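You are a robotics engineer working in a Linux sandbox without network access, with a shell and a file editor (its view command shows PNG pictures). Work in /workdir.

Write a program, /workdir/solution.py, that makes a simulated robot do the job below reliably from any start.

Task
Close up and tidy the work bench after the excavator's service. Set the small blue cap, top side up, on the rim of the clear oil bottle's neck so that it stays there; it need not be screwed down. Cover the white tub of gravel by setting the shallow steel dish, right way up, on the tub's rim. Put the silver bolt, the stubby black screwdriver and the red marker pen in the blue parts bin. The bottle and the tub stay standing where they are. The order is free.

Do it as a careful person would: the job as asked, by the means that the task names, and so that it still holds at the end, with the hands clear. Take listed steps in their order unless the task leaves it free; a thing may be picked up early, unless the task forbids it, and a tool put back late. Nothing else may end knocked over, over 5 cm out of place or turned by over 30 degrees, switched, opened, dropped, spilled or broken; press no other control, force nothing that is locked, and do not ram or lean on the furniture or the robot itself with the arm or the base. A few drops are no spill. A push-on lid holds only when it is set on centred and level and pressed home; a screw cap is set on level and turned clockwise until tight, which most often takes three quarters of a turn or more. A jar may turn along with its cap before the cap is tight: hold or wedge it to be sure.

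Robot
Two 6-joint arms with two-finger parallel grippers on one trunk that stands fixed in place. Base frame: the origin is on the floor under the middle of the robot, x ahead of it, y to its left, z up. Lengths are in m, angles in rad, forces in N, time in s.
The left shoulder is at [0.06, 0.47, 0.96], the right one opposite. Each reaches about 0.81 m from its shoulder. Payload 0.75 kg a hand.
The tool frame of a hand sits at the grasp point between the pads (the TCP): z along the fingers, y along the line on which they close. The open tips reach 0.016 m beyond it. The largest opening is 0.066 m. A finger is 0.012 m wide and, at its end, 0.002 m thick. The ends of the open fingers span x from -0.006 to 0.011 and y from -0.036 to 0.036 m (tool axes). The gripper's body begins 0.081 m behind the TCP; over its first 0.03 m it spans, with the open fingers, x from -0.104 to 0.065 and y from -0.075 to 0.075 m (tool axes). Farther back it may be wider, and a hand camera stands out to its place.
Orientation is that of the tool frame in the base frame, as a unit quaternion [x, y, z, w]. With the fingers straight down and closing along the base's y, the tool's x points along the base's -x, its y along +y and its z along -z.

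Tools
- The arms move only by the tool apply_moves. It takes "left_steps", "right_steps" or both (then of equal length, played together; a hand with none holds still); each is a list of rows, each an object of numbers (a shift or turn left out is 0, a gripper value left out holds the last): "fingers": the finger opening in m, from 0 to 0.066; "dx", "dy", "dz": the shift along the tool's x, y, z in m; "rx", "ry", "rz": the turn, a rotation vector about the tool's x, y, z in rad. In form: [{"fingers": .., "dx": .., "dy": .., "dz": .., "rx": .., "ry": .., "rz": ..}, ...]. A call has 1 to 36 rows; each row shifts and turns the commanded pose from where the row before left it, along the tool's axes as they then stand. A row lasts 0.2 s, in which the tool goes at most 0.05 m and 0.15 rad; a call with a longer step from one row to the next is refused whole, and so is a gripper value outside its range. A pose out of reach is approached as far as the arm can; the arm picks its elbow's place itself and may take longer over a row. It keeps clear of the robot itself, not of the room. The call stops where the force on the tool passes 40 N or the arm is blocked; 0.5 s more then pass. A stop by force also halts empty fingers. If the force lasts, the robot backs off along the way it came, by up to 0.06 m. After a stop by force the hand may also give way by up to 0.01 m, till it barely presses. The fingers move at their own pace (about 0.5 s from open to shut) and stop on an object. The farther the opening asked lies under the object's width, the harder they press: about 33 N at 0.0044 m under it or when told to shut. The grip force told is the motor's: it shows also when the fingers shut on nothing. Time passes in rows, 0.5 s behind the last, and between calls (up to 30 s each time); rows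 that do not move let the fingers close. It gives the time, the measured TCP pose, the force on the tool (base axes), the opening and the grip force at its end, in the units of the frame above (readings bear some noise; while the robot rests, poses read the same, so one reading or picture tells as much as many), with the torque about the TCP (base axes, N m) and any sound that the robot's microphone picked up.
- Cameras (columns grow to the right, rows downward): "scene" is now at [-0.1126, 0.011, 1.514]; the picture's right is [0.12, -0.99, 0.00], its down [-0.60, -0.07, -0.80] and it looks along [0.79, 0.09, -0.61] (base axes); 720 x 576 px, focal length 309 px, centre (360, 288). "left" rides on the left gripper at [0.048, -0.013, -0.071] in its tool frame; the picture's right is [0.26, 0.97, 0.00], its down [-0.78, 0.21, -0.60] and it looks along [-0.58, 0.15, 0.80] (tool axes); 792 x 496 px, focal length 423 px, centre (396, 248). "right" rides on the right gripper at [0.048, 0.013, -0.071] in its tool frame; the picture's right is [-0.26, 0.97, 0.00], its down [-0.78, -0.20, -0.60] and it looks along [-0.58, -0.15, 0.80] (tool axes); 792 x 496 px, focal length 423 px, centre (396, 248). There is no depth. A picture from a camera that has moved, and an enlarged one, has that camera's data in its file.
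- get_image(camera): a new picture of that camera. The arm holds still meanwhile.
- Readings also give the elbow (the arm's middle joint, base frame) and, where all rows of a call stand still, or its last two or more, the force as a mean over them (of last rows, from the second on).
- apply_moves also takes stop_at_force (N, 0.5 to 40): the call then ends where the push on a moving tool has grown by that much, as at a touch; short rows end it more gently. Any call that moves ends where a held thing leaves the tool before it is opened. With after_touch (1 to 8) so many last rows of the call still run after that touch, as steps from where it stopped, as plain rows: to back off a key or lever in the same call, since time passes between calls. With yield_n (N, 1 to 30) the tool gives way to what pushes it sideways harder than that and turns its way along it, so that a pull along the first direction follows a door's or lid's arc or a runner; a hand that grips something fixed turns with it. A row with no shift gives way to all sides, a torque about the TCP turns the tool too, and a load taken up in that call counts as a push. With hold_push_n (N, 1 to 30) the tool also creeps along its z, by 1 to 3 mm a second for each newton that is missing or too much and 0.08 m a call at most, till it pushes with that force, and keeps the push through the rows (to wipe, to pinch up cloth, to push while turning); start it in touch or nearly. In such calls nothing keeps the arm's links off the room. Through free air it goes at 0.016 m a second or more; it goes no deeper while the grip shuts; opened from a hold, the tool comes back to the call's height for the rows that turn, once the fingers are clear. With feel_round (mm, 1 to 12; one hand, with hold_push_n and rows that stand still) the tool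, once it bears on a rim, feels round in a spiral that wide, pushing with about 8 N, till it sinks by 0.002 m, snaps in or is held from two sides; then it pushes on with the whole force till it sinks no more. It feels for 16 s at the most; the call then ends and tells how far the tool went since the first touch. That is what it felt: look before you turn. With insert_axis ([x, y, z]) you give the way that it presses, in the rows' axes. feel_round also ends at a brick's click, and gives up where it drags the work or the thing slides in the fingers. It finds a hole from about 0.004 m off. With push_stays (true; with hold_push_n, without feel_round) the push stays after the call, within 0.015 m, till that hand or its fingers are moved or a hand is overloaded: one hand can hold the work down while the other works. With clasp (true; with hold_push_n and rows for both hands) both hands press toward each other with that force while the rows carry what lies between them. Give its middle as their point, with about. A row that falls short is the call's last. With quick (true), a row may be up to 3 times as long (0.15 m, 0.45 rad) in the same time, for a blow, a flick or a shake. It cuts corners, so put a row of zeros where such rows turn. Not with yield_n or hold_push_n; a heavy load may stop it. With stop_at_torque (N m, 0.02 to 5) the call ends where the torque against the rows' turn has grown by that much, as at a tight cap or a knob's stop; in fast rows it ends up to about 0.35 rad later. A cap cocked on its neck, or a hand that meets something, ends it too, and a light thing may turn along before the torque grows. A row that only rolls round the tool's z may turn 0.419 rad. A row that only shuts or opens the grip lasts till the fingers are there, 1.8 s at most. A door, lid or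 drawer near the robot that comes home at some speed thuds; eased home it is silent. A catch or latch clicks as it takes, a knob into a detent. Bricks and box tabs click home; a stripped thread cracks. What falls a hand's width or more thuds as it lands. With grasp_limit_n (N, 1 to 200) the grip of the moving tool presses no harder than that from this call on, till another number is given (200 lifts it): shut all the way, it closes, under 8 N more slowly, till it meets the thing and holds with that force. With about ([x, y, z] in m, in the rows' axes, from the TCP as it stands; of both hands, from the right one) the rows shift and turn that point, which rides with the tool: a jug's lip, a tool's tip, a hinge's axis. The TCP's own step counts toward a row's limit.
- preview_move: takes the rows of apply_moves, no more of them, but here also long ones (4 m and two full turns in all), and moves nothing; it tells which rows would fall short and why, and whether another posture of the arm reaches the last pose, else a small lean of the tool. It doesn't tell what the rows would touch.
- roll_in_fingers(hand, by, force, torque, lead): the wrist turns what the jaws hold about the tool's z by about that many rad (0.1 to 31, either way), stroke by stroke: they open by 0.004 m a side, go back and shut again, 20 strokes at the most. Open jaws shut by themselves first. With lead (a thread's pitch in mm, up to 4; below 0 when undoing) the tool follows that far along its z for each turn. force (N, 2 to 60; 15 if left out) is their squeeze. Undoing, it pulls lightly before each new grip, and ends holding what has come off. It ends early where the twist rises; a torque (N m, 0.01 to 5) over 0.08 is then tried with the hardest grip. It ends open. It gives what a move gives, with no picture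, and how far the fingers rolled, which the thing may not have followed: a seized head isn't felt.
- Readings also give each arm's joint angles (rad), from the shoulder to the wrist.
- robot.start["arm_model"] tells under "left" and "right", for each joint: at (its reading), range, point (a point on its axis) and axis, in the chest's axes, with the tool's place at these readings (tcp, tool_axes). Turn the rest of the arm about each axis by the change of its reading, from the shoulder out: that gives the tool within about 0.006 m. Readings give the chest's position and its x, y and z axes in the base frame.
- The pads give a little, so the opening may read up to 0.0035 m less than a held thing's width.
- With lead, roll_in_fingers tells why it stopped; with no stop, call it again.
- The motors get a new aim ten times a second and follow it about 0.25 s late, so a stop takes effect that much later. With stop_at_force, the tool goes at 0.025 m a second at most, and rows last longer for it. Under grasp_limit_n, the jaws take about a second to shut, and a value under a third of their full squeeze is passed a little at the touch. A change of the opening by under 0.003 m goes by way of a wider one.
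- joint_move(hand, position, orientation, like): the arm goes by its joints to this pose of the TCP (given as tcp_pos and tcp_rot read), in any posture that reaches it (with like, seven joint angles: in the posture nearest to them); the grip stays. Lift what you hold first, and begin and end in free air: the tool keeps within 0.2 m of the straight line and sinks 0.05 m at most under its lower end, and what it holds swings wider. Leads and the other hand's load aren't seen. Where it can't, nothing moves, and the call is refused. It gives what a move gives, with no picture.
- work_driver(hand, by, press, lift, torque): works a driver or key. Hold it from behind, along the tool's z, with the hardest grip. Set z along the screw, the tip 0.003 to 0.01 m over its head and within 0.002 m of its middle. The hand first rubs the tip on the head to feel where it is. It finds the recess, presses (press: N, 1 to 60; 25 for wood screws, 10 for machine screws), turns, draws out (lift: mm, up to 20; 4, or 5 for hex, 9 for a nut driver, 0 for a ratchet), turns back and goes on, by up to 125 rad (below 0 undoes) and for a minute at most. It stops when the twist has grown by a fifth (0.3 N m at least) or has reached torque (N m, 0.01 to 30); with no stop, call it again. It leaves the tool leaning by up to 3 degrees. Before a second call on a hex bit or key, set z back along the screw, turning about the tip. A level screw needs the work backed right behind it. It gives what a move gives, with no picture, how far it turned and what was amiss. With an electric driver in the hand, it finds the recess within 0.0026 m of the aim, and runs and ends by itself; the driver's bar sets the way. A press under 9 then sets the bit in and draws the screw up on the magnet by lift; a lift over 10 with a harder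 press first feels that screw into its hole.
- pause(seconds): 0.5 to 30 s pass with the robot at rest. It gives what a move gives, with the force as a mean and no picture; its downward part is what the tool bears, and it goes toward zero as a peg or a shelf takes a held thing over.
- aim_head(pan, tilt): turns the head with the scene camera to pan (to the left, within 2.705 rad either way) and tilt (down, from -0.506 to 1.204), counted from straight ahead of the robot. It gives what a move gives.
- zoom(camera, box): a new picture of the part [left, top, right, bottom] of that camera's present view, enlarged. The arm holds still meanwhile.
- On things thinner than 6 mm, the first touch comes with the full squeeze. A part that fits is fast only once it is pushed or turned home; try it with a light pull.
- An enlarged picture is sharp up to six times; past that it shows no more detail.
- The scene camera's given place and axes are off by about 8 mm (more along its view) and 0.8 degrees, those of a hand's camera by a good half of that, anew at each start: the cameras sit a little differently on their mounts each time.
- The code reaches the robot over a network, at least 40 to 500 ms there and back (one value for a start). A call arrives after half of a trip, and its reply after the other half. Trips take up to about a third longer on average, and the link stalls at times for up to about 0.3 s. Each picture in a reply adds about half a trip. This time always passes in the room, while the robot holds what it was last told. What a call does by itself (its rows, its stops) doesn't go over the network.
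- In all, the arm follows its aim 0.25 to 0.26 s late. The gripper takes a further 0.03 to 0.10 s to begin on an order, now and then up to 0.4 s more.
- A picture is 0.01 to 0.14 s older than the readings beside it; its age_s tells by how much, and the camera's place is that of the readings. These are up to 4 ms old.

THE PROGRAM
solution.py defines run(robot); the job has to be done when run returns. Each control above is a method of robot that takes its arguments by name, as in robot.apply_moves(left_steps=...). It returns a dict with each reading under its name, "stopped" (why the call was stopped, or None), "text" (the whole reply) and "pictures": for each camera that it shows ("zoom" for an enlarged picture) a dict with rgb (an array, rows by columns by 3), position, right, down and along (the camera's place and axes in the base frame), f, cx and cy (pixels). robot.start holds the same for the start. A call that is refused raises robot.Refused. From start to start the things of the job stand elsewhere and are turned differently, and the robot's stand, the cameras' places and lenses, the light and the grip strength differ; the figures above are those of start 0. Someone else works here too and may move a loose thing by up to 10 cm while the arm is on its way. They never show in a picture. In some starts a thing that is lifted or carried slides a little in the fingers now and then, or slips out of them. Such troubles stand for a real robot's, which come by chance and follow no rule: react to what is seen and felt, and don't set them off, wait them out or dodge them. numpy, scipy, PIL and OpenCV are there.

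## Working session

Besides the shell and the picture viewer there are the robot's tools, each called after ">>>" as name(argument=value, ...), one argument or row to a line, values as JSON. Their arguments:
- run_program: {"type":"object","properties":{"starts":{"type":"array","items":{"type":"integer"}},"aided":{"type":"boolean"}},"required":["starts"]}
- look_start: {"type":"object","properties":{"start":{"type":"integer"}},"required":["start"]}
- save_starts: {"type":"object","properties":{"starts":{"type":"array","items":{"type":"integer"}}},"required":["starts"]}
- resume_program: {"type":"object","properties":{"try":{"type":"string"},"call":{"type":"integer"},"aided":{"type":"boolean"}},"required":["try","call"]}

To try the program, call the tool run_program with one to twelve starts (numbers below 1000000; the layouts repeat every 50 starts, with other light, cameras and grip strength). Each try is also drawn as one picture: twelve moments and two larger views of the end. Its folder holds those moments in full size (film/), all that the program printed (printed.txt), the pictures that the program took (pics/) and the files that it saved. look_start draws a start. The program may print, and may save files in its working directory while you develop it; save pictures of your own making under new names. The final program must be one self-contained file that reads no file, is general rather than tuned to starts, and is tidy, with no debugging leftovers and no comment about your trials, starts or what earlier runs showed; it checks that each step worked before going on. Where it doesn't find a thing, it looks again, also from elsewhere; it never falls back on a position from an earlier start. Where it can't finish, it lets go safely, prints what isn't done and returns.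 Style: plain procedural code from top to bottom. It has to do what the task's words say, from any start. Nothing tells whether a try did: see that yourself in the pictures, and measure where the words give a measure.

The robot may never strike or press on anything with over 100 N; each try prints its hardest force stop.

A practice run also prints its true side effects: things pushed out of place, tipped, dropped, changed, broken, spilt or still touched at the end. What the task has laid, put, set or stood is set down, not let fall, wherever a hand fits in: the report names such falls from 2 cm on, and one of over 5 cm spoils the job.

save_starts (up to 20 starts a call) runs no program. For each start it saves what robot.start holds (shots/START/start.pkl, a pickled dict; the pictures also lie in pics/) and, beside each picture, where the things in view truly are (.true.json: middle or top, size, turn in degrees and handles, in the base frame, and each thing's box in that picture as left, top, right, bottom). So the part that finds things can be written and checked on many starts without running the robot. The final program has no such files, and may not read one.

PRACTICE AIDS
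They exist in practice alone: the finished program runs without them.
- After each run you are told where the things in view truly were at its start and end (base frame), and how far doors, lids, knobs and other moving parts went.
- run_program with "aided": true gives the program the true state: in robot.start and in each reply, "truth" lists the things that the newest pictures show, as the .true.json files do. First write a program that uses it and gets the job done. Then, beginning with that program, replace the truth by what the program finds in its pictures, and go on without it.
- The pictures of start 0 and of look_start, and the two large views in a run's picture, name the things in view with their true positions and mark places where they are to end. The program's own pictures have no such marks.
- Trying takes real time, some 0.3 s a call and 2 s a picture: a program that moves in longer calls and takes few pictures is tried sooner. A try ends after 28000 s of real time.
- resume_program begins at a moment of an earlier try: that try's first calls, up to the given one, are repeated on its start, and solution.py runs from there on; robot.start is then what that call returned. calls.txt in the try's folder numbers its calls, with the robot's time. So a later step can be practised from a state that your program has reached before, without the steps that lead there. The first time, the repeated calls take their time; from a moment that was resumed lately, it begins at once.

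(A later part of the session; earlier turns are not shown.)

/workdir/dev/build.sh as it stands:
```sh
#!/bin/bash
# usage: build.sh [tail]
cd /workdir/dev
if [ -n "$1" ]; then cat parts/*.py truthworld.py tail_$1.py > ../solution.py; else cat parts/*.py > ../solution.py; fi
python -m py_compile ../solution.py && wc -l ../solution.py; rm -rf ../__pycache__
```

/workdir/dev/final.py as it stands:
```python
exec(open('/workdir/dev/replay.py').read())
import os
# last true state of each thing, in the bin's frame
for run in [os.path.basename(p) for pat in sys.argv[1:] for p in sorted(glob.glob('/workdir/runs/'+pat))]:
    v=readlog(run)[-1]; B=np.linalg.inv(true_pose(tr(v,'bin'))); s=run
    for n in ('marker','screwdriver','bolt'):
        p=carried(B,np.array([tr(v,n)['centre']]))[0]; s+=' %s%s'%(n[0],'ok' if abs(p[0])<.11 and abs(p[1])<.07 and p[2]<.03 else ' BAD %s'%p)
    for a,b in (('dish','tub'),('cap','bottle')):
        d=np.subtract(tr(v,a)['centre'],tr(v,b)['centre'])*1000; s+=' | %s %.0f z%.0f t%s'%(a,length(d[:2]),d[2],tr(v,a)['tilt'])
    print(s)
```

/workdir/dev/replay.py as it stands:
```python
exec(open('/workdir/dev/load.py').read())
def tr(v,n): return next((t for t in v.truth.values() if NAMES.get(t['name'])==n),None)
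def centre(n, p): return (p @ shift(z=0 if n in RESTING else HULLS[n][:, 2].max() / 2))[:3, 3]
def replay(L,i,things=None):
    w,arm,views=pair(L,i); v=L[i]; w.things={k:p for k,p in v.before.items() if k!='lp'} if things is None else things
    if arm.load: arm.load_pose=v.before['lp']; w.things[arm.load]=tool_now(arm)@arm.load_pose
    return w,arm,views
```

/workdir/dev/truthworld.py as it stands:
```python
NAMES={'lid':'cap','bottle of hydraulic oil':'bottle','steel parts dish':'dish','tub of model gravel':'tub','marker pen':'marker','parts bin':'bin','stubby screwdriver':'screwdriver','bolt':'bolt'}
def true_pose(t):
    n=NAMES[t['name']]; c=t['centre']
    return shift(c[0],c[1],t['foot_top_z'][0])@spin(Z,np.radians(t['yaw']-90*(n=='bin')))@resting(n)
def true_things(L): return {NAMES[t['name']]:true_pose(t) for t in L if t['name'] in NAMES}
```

>>> run_program(
  starts=[326,157,164,162,131,278],
  aided=true,
)

```text
start 326: the program ran to its end; ended at 259 s after 145 calls; force stops 0; side effects: none; picture: runs/045_start326/film.png
truly, at the start (base frame, m): lid middle [0.44, -0.6, 0.908], turned -90.0 degrees; bottle of hydraulic oil middle [0.393, -0.452, 0.994], turned 112.0 degrees; steel parts dish middle [0.508, -0.15, 0.921], turned 92.0 degrees; tub of model gravel middle [0.33, -0.3, 0.943], turned -26.0 degrees; marker pen middle [0.41, 0.33, 0.909], turned 149.0 degrees; parts bin middle [0.361, 0.12, 0.962], turned 40.0 degrees; stubby screwdriver middle [0.308, -0.067, 0.916], turned 3.0 degrees; bolt middle [0.312, -0.159, 0.909], turned -35.0 degrees; kitchen scale tare button middle [0.534, 0.255, 0.919], slid to -0.0 (shut 0.0, open 0.002); kitchen scale middle [0.62, 0.31, 0.909], turned -90.0 degrees
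truly, at the end (base frame, m): lid middle [0.44, -0.6, 0.908], turned -90.0 degrees; bottle of hydraulic oil middle [0.393, -0.452, 0.994], turned 112.0 degrees; steel parts dish middle [0.513, -0.145, 0.921], turned 94.0 degrees; tub of model gravel middle [0.33, -0.3, 0.943], turned -26.0 degrees; marker pen middle [0.41, 0.33, 0.909], turned 149.0 degrees; parts bin middle [0.361, 0.12, 0.962], turned 40.0 degrees; stubby screwdriver middle [0.308, -0.067, 0.916], turned 3.0 degrees; bolt middle [0.359, 0.067, 0.912], turned -145.0 degrees; left bench drawer middle [0.418, 0.115, 0.789], slid to 0.0 (shut 0.0, open 0.34); kitchen scale tare button middle [0.534, 0.255, 0.919], slid to -0.0 (shut 0.0, open 0.002); kitchen scale middle [0.62, 0.31, 0.909], turned -90.0 degrees; right bench drawer middle [0.418, -0.47, 0.789], slid to 0.0 (shut 0.0, open 0.34); test card middle [0.67, -0.14, 0.901]; pack charger middle [0.778, 0.12, 0.92], turned -90.0 degrees
truly, parts that move: kitchen scale tare button slides from 0 (shut) to 2 (open) mm: -0 at the start, -0 to -0 on the way, -0 at the end; right bench drawer slides from 0 (shut) to 340 (open) mm: 0 at the start, 0 to 0 on the way, 0 at the end; charger start key slides from 0 (shut) to 2 (open) mm: -0 at the start, -0 to -0 on the way, -0 at the end; left bench drawer slides from 0 (shut) to 340 (open) mm: 0 at the start, 0 to 0 on the way, 0 at the end
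[69 t=126 c=22] STAND 9.31 1.12
[84 t=153 c=25] Setback: the right arm was stopped: stopped in row 3 (right hand): the held thing left the tool; the commanded pose is now the measured one.
[86 t=156 c=25] stood {'name': 'bolt', 'centre': [0.312, -0.159, 0.909], 'size': [0.058, 0.02, 0.017], 'yaw': -35.0, 'tilt': 0, 'foot_top_z': [0.9, 0.917]} {'bolt'}
[145 t=258 c=38] Setback: test over.
[145 t=258 c=38] Not done: the marker is not in the bin.
[145 t=258 c=38] Not done: the screwdriver is not in the bin.
[145 t=258 c=38] Not done: the dish is not on the tub.
[145 t=258 c=38] Not done: the cap is not on the bottle.
[145 t=258 c=38] end: real 420 views 51

start 157: the program ran to its end; ended at 351 s after 155 calls; force stops 0; side effects: none; picture: runs/045_start157/film.png
truly, at the start (base frame, m): lid middle [0.44, -0.4, 0.908], turned -90.0 degrees; bottle of hydraulic oil middle [0.38, -0.22, 0.994], turned 8.0 degrees; steel parts dish middle [0.51, 0.06, 0.921], turned -90.0 degrees; tub of model gravel middle [0.493, -0.089, 0.943], turned -4.0 degrees; marker pen middle [0.418, 0.507, 0.909], turned -143.0 degrees; parts bin middle [0.435, 0.292, 0.962], turned -88.0 degrees; stubby screwdriver middle [0.29, 0.123, 0.916], turned 110.0 degrees; bolt middle [0.331, -0.051, 0.909], turned -138.0 degrees; kitchen scale tare button middle [0.534, 0.455, 0.919], slid to -0.0 (shut 0.0, open 0.002); kitchen scale middle [0.62, 0.51, 0.909], turned -90.0 degrees; left bench drawer middle [0.418, 0.315, 0.789], slid to 0.0 (shut 0.0, open 0.34); right bench drawer middle [0.418, -0.27, 0.789], slid to 0.0 (shut 0.0, open 0.34)
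truly, at the end (base frame, m): lid middle [0.44, -0.4, 0.908], turned -90.0 degrees; bottle of hydraulic oil middle [0.38, -0.22, 0.994], turned 8.0 degrees; steel parts dish middle [0.51, 0.06, 0.921], turned -90.0 degrees; tub of model gravel middle [0.493, -0.089, 0.943], turned -4.0 degrees; marker pen middle [0.418, 0.507, 0.909], turned -143.0 degrees; parts bin middle [0.435, 0.292, 0.962], turned -88.0 degrees; stubby screwdriver middle [0.29, 0.123, 0.916], turned 110.0 degrees; bolt middle [0.409, 0.319, 0.913], turned -116.0 degrees; left bench drawer middle [0.418, 0.315, 0.789], slid to 0.0 (shut 0.0, open 0.34); kitchen scale tare button middle [0.534, 0.455, 0.919], slid to -0.0 (shut 0.0, open 0.002); kitchen scale middle [0.62, 0.51, 0.909], turned -90.0 degrees; pack charger middle [0.778, 0.32, 0.92], turned -90.0 degrees; test card middle [0.67, 0.06, 0.901]; right bench drawer middle [0.418, -0.27, 0.789], slid to 0.0 (shut 0.0, open 0.34)
truly, parts that move: kitchen scale tare button slides from 0 (shut) to 2 (open) mm: -0 at the start, -0 to -0 on the way, -0 at the end; left bench drawer slides from 0 (shut) to 340 (open) mm: 0 at the start, 0 to 0 on the way, 0 at the end; right bench drawer slides from 0 (shut) to 340 (open) mm: 0 at the start, 0 to 0 on the way, 0 at the end; charger start key slides from 0 (shut) to 2 (open) mm: -0 at the start, -0 to -0 on the way, -0 at the end; oil flow dial turns from -120 (shut) to 120 (open) degrees: 0 at the start, 0 to 0 on the way, 0 at the end; transmitter power switch slides from -12 (shut) to 0 (open) mm: -0 at the start, -0 to -0 on the way, -0 at the end; left stick turns from 0 (shut) to 25 (open) degrees: 0 at the start, 0 to 0 on the way, 0 at the end
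[41 t=73 c=11] STAND 2.38 1.00
[70 t=146 c=15] stood {'name': 'bolt', 'centre': [0.366, -0.034, 0.928], 'size': [0.058, 0.02, 0.017], 'yaw': -155.0, 'tilt': 94, 'foot_top_z': [0.899, 0.958]} set()
[125 t=258 c=54]  loosely bolt -0.60/3.8 err [ 6.4 -0.6  1. ] z 928 tilt 94
[155 t=349 c=63] Setback: test over.
[155 t=349 c=63] Not done: the marker is not in the bin.
[155 t=349 c=63] Not done: the screwdriver is not in the bin.
[155 t=349 c=63] Not done: the dish is not on the tub.
[155 t=349 c=63] Not done: the cap is not on the bottle.
[155 t=349 c=63] end: real 543 views 58

start 164: the program ran to its end; ended at 400 s after 155 calls; force stops 0; side effects: none; picture: runs/045_start164/film.png
truly, at the start (base frame, m): lid middle [0.54, -0.3, 0.908], turned -90.0 degrees; bottle of hydraulic oil middle [0.452, -0.133, 0.994], turned -70.0 degrees; steel parts dish middle [0.62, 0.16, 0.921], turned -90.0 degrees; tub of model gravel middle [0.566, -0.004, 0.943], turned -78.0 degrees; marker pen middle [0.438, 0.493, 0.909], turned -175.0 degrees; parts bin middle [0.536, 0.349, 0.962], turned -79.0 degrees; stubby screwdriver middle [0.441, 0.163, 0.916], turned 85.0 degrees; bolt middle [0.438, -0.024, 0.909], turned 145.0 degrees
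truly, at the end (base frame, m): lid middle [0.54, -0.3, 0.908], turned -90.0 degrees; bottle of hydraulic oil middle [0.452, -0.133, 0.994], turned -70.0 degrees; steel parts dish middle [0.62, 0.16, 0.921], turned -90.0 degrees; tub of model gravel middle [0.566, -0.004, 0.943], turned -78.0 degrees; marker pen middle [0.438, 0.493, 0.909], turned -175.0 degrees; parts bin middle [0.536, 0.349, 0.962], turned -79.0 degrees; stubby screwdriver middle [0.441, 0.163, 0.916], turned 85.0 degrees; bolt middle [0.583, 0.328, 0.912], turned 122.0 degrees; left bench drawer middle [0.518, 0.415, 0.789], slid to 0.0 (shut 0.0, open 0.34); kitchen scale tare button middle [0.634, 0.555, 0.919], slid to -0.0 (shut 0.0, open 0.002); test card middle [0.77, 0.16, 0.901]; pack charger middle [0.878, 0.42, 0.92], turned -90.0 degrees; kitchen scale middle [0.72, 0.61, 0.909], turned -90.0 degrees; rubber stamp middle [0.9, 0.18, 0.939], turned -90.0 degrees; battery pack with the green stripe middle [0.93, 0.28, 0.914], turned -86.0 degrees
truly, parts that move: left bench drawer slides from 0 (shut) to 340 (open) mm: 0 at the start, 0 to 0 on the way, 0 at the end; kitchen scale tare button slides from 0 (shut) to 2 (open) mm: -0 at the start, -0 to -0 on the way, -0 at the end; right bench drawer slides from 0 (shut) to 340 (open) mm: 0 at the start, 0 to 0 on the way, 0 at the end; oil flow dial turns from -120 (shut) to 120 (open) degrees: 0 at the start, 0 to 0 on the way, 0 at the end; charger start key slides from 0 (shut) to 2 (open) mm: -0 at the start, -0 to -0 on the way, -0 at the end
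[41 t=86 c=14] STAND 2.35 0.95
[69 t=171 c=18] stood {'name': 'bolt', 'centre': [0.433, 0.011, 0.928], 'size': [0.058, 0.02, 0.017], 'yaw': -177.0, 'tilt': 94, 'foot_top_z': [0.899, 0.958]} set()
[124 t=299 c=54]  loosely bolt 0.25/5.1 err [ 1.7 -0.4  1. ] z 928 tilt 94
[155 t=398 c=64] Setback: test over.
[155 t=398 c=64] Not done: the marker is not in the bin.
[155 t=398 c=64] Not done: the screwdriver is not in the bin.
[155 t=398 c=64] Not done: the dish is not on the tub.
[155 t=398 c=64] Not done: the cap is not on the bottle.
[155 t=398 c=64] end: real 542 views 58

start 162: the program ran to its end; ended at 381 s after 186 calls; force stops 0; side effects: none; picture: runs/045_start162/film.png
truly, at the start (base frame, m): lid middle [0.49, -0.45, 0.908], turned -90.0 degrees; bottle of hydraulic oil middle [0.422, -0.384, 0.994], turned 9.0 degrees; steel parts dish middle [0.57, 0.01, 0.921], turned -90.0 degrees; tub of model gravel middle [0.441, -0.163, 0.943], turned -58.0 degrees; marker pen middle [0.392, 0.414, 0.909], turned 55.0 degrees; parts bin middle [0.511, 0.234, 0.962], turned -99.0 degrees; stubby screwdriver middle [0.344, 0.089, 0.916], turned -169.0 degrees; bolt middle [0.403, -0.042, 0.909], turned 172.0 degrees; kitchen scale tare button middle [0.584, 0.405, 0.919], slid to -0.0 (shut 0.0, open 0.002); right bench drawer middle [0.468, -0.32, 0.789], slid to 0.0 (shut 0.0, open 0.34); kitchen scale middle [0.67, 0.46, 0.909], turned -90.0 degrees
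truly, at the end (base frame, m): lid middle [0.49, -0.45, 0.908], turned -90.0 degrees; bottle of hydraulic oil middle [0.422, -0.384, 0.994], turned 9.0 degrees; steel parts dish middle [0.57, 0.01, 0.921], turned -90.0 degrees; tub of model gravel middle [0.441, -0.163, 0.943], turned -58.0 degrees; marker pen middle [0.392, 0.414, 0.909], turned 55.0 degrees; parts bin middle [0.511, 0.234, 0.962], turned -99.0 degrees; stubby screwdriver middle [0.344, 0.089, 0.916], turned -169.0 degrees; right bench drawer middle [0.468, -0.32, 0.789], slid to 0.0 (shut 0.0, open 0.34); kitchen scale middle [0.67, 0.46, 0.909], turned -90.0 degrees
truly, parts that move: kitchen scale tare button slides from 0 (shut) to 2 (open) mm: -0 at the start, -0 to -0 on the way, -0 at the end; right bench drawer slides from 0 (shut) to 340 (open) mm: 0 at the start, 0 to 0 on the way, 0 at the end; left bench drawer slides from 0 (shut) to 340 (open) mm: 0 at the start, 0 to 0 on the way, 0 at the end; charger start key slides from 0 (shut) to 2 (open) mm: -0 at the start, -0 to -0 on the way, -0 at the end
[41 t=69 c=16] STAND 2.35 0.95
[69 t=138 c=20] stood {'name': 'bolt', 'centre': [0.373, -0.053, 0.928], 'size': [0.058, 0.02, 0.017], 'yaw': -173.0, 'tilt': 94, 'foot_top_z': [0.899, 0.958]} set()
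[124 t=246 c=59]  loosely bolt -0.73/4.8 err [4.6 0.3 1. ] z 928 tilt 94
[186 t=380 c=71] Setback: test over.
[186 t=380 c=71] Not done: the marker is not in the bin.
[186 t=380 c=71] Not done: the screwdriver is not in the bin.
[186 t=380 c=71] Not done: the dish is not on the tub.
[186 t=380 c=71] Not done: the cap is not on the bottle.
[186 t=380 c=71] end: real 623 views 66

start 131: the program ran to its end; ended at 313 s after 153 calls; force stops 0; side effects: none; picture: runs/045_start131/film.png
truly, at the start (base frame, m): lid middle [0.49, -0.35, 0.908], turned -90.0 degrees; bottle of hydraulic oil middle [0.412, -0.234, 0.994], turned 1.0 degrees; steel parts dish middle [0.558, 0.11, 0.921], turned -160.0 degrees; tub of model gravel middle [0.491, -0.087, 0.943], turned -73.0 degrees; marker pen middle [0.356, 0.545, 0.909], turned 26.0 degrees; parts bin middle [0.435, 0.365, 0.962], turned 100.0 degrees; stubby screwdriver middle [0.378, 0.166, 0.916], turned 81.0 degrees; bolt middle [0.394, 0.056, 0.909], turned 158.0 degrees
truly, at the end (base frame, m): lid middle [0.49, -0.35, 0.908], turned -90.0 degrees; bottle of hydraulic oil middle [0.412, -0.234, 0.994], turned 1.0 degrees; steel parts dish middle [0.558, 0.11, 0.921], turned -160.0 degrees; tub of model gravel middle [0.491, -0.087, 0.943], turned -73.0 degrees; marker pen middle [0.356, 0.545, 0.909], turned 26.0 degrees; parts bin middle [0.435, 0.365, 0.962], turned 100.0 degrees; stubby screwdriver middle [0.378, 0.166, 0.916], turned 81.0 degrees; bolt middle [0.458, 0.396, 0.913], turned -50.0 degrees; left bench drawer middle [0.468, 0.365, 0.789], slid to 0.0 (shut 0.0, open 0.34); kitchen scale middle [0.67, 0.56, 0.909], turned -90.0 degrees; pack charger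 middle [0.828, 0.37, 0.92], turned -90.0 degrees; test card middle [0.72, 0.11, 0.901]; pack charger cord middle [0.864, 0.522, 0.907]; battery pack with the green stripe middle [0.88, 0.23, 0.914], turned -86.0 degrees
truly, parts that move: left bench drawer slides from 0 (shut) to 340 (open) mm: 0 at the start, 0 to 0 on the way, 0 at the end; kitchen scale tare button slides from 0 (shut) to 2 (open) mm: -0 at the start, -0 to -0 on the way, -0 at the end; charger start key slides from 0 (shut) to 2 (open) mm: -0 at the start, -0 to -0 on the way, -0 at the end; right bench drawer slides from 0 (shut) to 340 (open) mm: 0 at the start, 0 to 0 on the way, 0 at the end; oil flow dial turns from -120 (shut) to 120 (open) degrees: 0 at the start, 0 to 0 on the way, 0 at the end; transmitter power switch slides from -12 (shut) to 0 (open) mm: -0 at the start, -0 to -0 on the way, -0 at the end
[41 t=67 c=15] STAND 2.50 0.95
[68 t=130 c=18] stood {'name': 'bolt', 'centre': [0.394, 0.038, 0.928], 'size': [0.058, 0.02, 0.017], 'yaw': -152.0, 'tilt': 94, 'foot_top_z': [0.899, 0.958]} set()
[123 t=230 c=59]  loosely bolt -0.58/5.2 err [2.1 1.1 1. ] z 928 tilt 94
[153 t=312 c=67] Setback: test over.
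[153 t=312 c=67] Not done: the marker is not in the bin.
[153 t=312 c=67] Not done: the screwdriver is not in the bin.
[153 t=312 c=67] Not done: the dish is not on the tub.
[153 t=312 c=67] Not done: the cap is not on the bottle.
[153 t=312 c=67] end: real 484 views 58

start 278: the program ran to its end; ended at 69 s after 41 calls; force stops 0; side effects: none; picture: runs/045_start278/film.png
truly, at the start (base frame, m): lid middle [0.59, -0.4, 0.908], turned -90.0 degrees; bottle of hydraulic oil middle [0.522, -0.261, 0.994], turned 150.0 degrees; steel parts dish middle [0.65, 0.067, 0.921], turned -70.0 degrees; tub of model gravel middle [0.576, -0.13, 0.943], turned 81.0 degrees; marker pen middle [0.587, 0.486, 0.909], turned -81.0 degrees; parts bin middle [0.626, 0.273, 0.962], turned 84.0 degrees; stubby screwdriver middle [0.51, 0.101, 0.916], turned -109.0 degrees; bolt middle [0.462, -0.051, 0.909], turned 7.0 degrees
truly, at the end (base frame, m): lid middle [0.59, -0.4, 0.908], turned -90.0 degrees; bottle of hydraulic oil middle [0.522, -0.261, 0.994], turned 150.0 degrees; steel parts dish middle [0.65, 0.067, 0.921], turned -70.0 degrees; tub of model gravel middle [0.576, -0.13, 0.943], turned 81.0 degrees; marker pen middle [0.587, 0.486, 0.909], turned -81.0 degrees; parts bin middle [0.626, 0.273, 0.962], turned 84.0 degrees; stubby screwdriver middle [0.51, 0.101, 0.916], turned -109.0 degrees; bolt middle [0.462, -0.051, 0.909], turned 7.0 degrees
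truly, parts that move: kitchen scale tare button slides from 0 (shut) to 2 (open) mm: -0 at the start, -0 to -0 on the way, -0 at the end; left bench drawer slides from 0 (shut) to 340 (open) mm: 0 at the start, 0 to 0 on the way, 0 at the end; right bench drawer slides from 0 (shut) to 340 (open) mm: 0 at the start, 0 to 0 on the way, 0 at the end
[41 t=68 c=14] STAND 77.06 2.80
[41 t=68 c=14] Setback: no stand plan.
[41 t=68 c=14] Not done: the marker is not in the bin.
[41 t=68 c=14] Not done: the screwdriver is not in the bin.
[41 t=68 c=14] Not done: the bolt is not in the bin.
[41 t=68 c=14] Not done: the dish is not on the tub.
[41 t=68 c=14] Not done: the cap is not on the bottle.
[41 t=68 c=14] end: real 110 views 15
```

```bash
cd /workdir/dev; python final.py '045_*'; grep -v "settle\|Not done" ../runs/045_start162/notes.txt | awk -F'[][ ]' '$2>=120' | cut -c1-230; echo; grep -v "settle\|Not done" ../runs/045_start326/notes.txt | cut -c1-250
```

```text
045_start131 m BAD [-0.047  0.191  0.009] s BAD [-0.091 -0.186  0.016] bok | dish 208 z-22 t0 | cap 140 z-86 t0
045_start157 m BAD [ 0.009 -0.215  0.009] s BAD [0.151 0.164 0.016] bok | dish 150 z-22 t0 | cap 190 z-86 t0
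045_start162 m BAD [ 0.146 -0.159  0.009] s BAD [0.142 0.169 0.016] bok | dish 216 z-22 t0 | cap 95 z-86 t0
045_start164 m BAD [ 0.069 -0.16   0.009] s BAD [0.129 0.164 0.016] bok | dish 173 z-22 t0 | cap 189 z-86 t0
045_start278 m BAD [-0.061  0.208  0.009] s BAD [-0.097 -0.183  0.016] b BAD [-0.129 -0.339  0.009] | dish 210 z-22 t0 | cap 155 z-86 t0
045_start326 m BAD [-0.129  0.173  0.009] s BAD [ 0.109 -0.161  0.016] bok | dish 240 z-22 t0 | cap 155 z-86 t0
[124 t=246 c=46]  search bolt LOST
[124 t=246 c=59]  loosely bolt -0.73/4.8 err [4.6 0.3 1. ] z 928 tilt 94
[124 t=246 c=60] stock set() {'marker': False, 'screwdriver': False, 'bolt': False, 'dish': False, 'cap': False}
[124 t=246 c=63] PLAN bolt left bin g0 cost 4.92 worst 0.98 lean 48.00
[125 t=279 c=63]     fingers 19.5 -> 19.3
[129 t=288 c=64]   look 44 tcp [ 370.  -55. 1048.] gap 19.3  | bolt 0.00/0.0 0.12/0.3 moved 3.6mm 0d err [ 5.6 -3.2  1. ] z 928 tilt 94 
[133 t=294 c=65]   look 46 tcp [366. -56. 965.] gap 19.3  | bolt 0.08/0.7 0.00/0.0 moved 2.3mm 0d err [ 3.9 -1.6  1. ] z 928 tilt 94 
[137 t=299 c=66]   look 48 tcp [362. -53. 943.] gap 19.3  | bolt 0.07/0.9 0.05/0.0 moved 0.4mm 0d err [ 3.6 -1.3  1. ] z 928 tilt 94 
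[142 t=306 c=66]     fingers 0.0 -> 8.4
[145 t=307 c=66]   look 50 tcp [364. -54. 964.] gap 8.4  | bin 0.00/0.0 0.32/0.9 moved 0.8mm 0d err [ 6.7 -4.7  0.5] z 962 tilt 0 | bolt 0.12/0.3 0.05/0.0 moved 0.3mm 1d err [ 3.8 -1.2 -0.9] z 953 tilt 94 {'marker'}
[148 t=316 c=68]   look 52 tcp [ 491.  220. 1075.] gap 8.4  | bin 0.10/0.2 0.32/0.9 moved 0.4mm 0d err [ 6.5 -5.   0.5] z 962 tilt 0 | bolt -0.00/0.3 -0.01/0.5 moved 0.7mm 0d err [ 2.3 -5.   1.3] z 1057 tilt 36 {'marker'}
[151 t=324 c=69]   look 54 tcp [502. 204. 947.] gap 8.4  | bin 0.02/0.0 0.16/0.8 moved 0.0mm 0d err [ 6.5 -5.   0.5] z 962 tilt 0 | bolt -0.01/0.3 0.00/0.0 moved 0.0mm 0d err [ 3.6 -4.6  2.2] z 929 tilt 28 {'marker'}
[153 t=330 c=69]     fingers 19.5 -> 19.5
[157 t=334 c=69]   look 56 tcp [495. 212. 995.] gap 19.5  | bolt 0.19/0.8 -0.13/0.3 moved 2.8mm 5d err [ 4.6 -4.8 -0.7] z 913 tilt 0 {'marker'}
[159 t=341 c=69]     fingers 66.0 -> 65.6
[160 t=342 c=69]     fingers 66.0 -> 65.8
[186 t=380 c=71] stock set() {'marker': False, 'screwdriver': False, 'bolt': True, 'dish': False, 'cap': False}
[186 t=380 c=71] Setback: test over.
[186 t=380 c=71] end: real 623 views 66

[3 t=3 c=0]     fingers 66.0 -> 65.9
[5 t=6 c=0]     fingers 66.0 -> 66.0
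[41 t=70 c=5]  search bin 1.01/6.1 err [ 3.  -0.9  0.5] z 962 tilt 0
[41 t=70 c=5]  search tub 1.75/5.3 err [ 2.3  2.8 -0.5] z 943 tilt 0
[41 t=70 c=6]  search dish 1.25/7.2 err [1.5 2.2 0. ] z 921 tilt 0
[41 t=70 c=6]  search bottle 0.58/4.2 err [2.  2.8 0. ] z 994 tilt 0
[41 t=70 c=7]  search cap 0.94/4.0 err [3.5 0.8 0. ] z 908 tilt 0
[41 t=70 c=7]  search marker 0.45/4.0 err [-0.7 -0.4  0. ] z 909 tilt 0
[41 t=70 c=16]  search screwdriver LOST
[41 t=70 c=17]  search bolt 0.25/5.0 err [-2.4  5.  -1.7] z 909 tilt 0
[42 t=89 c=17]     fingers 66.0 -> 65.9
[43 t=90 c=17]     fingers 66.0 -> 66.0
[69 t=126 c=19]  search screwdriver 0.30/1.5 err [ 1.4  2.  -3. ] z 916 tilt 0
[69 t=126 c=19] stock set() {'marker': False, 'screwdriver': False, 'bolt': False, 'dish': False, 'cap': False}
[69 t=126 c=22] STAND 9.31 1.12
[70 t=133 c=22]     fingers 19.5 -> 19.7
[73 t=138 c=24]   look 23 tcp [ 332. -149. 1027.] gap 19.7  | bolt 0.06/0.2 0.24/1.0 moved 1.7mm 0d err [-1.2  4.  -1.7] z 909 tilt 0 
[76 t=143 c=24]   look 25 tcp [ 329. -150.  944.] gap 19.7  | bolt 0.10/1.0 0.20/0.9 moved 1.9mm 1d err [ 0.7  4.3 -1.7] z 909 tilt 0 
[79 t=146 c=25]   look 27 tcp [ 326. -159.  925.] gap 19.7  | bolt 0.05/1.0 0.08/0.8 moved 1.0mm 2d err [ 1.7  4.2 -1.7] z 909 tilt 0 
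[83 t=152 c=25]     fingers 0.0 -> 6.8
[84 t=153 c=25]    TEXT stopped in row 3 (right hand): the held thing left the tool; the commanded pose is now the measured one []
[84 t=153 c=25] Setback: the right arm was stopped: stopped in row 3 (right hand): the held thing left the tool; the commanded pose is now the measured one.
[85 t=154 c=25]     fingers 19.5 -> 19.0
[86 t=156 c=25] stood {'name': 'bolt', 'centre': [0.312, -0.159, 0.909], 'size': [0.058, 0.02, 0.017], 'yaw': -35.0, 'tilt': 0, 'foot_top_z': [0.9, 0.917]} {'bolt'}
[87 t=157 c=25]     fingers 66.0 -> 65.9
[89 t=163 c=25]     fingers 66.0 -> 66.1
[115 t=200 c=28] stock set() {'marker': False, 'screwdriver': False, 'bolt': False, 'dish': False, 'cap': False}
[115 t=200 c=31] PLAN bolt left bin g0 cost 3.70 worst 1.00 lean 32.00
[116 t=208 c=31]     fingers 19.5 -> 19.2
[119 t=214 c=32]   look 37 tcp [ 307. -130. 1020.] gap 19.2  | bolt 0.01/0.1 0.28/1.0 moved 1.7mm 0d err [ 1.3  2.9 -1.7] z 909 tilt 0 
[123 t=222 c=33]   look 39 tcp [ 315. -145.  949.] gap 19.2  | bolt 0.23/0.8 0.14/0.3 moved 0.7mm 0d err [ 0.8  2.5 -1.7] z 909 tilt 0 
[126 t=226 c=34]   look 41 tcp [ 313. -149.  920.] gap 19.2  | bolt 0.10/0.9 -0.01/0.1 moved 0.9mm 1d err [-0.   3.  -1.7] z 909 tilt 0 
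[129 t=230 c=34]     fingers 0.0 -> 8.3
[132 t=232 c=35]   look 43 tcp [ 310. -150.  950.] gap 8.3  | bin 0.00/0.0 0.12/0.5 moved 0.0mm 0d err [ 3.  -0.9  0.5] z 962 tilt 0 | bolt 0.06/0.5 -0.01/0.1 moved 0.6mm 1d err [ 0.7  1.8 -1.5] z 938 tilt 1 
[136 t=244 c=36]   look 45 tcp [ 356.  103. 1072.] gap 8.3  | bin 0.06/0.1 0.12/0.9 moved 0.0mm 0d err [ 3.  -0.9  0.5] z 962 tilt 0 | bolt 0.01/0.4 0.18/0.4 moved 0.0mm 0d err [ 1.5  1.8 -1.3] z 1059 tilt 32 
[139 t=250 c=37]   look 47 tcp [357.  84. 936.] gap 8.3  | bin 0.02/0.0 0.18/0.8 moved 7.0mm 0d err [-3.3  2.   0.5] z 962 tilt 0 | bolt -0.04/0.5 0.00/0.0 moved 0.6mm 1d err [ 2.   1.  -1.7] z 923 tilt 28 
[141 t=255 c=37]     fingers 19.5 -> 19.5
[145 t=258 c=38]   look 49 tcp [348.  90. 989.] gap 19.5  | bolt 0.23/0.8 0.04/0.0 moved 13.5mm 12d err [1.1 3.2 0.3] z 912 tilt 60 
[145 t=258 c=38] Setback: test over.
[145 t=258 c=38] end: real 420 views 51
```

```bash
cd /workdir/dev; ./build.sh log; awk 'length>120{print FILENAME": "FNR}' parts/*.py
```

```text
1696 ../solution.py
```

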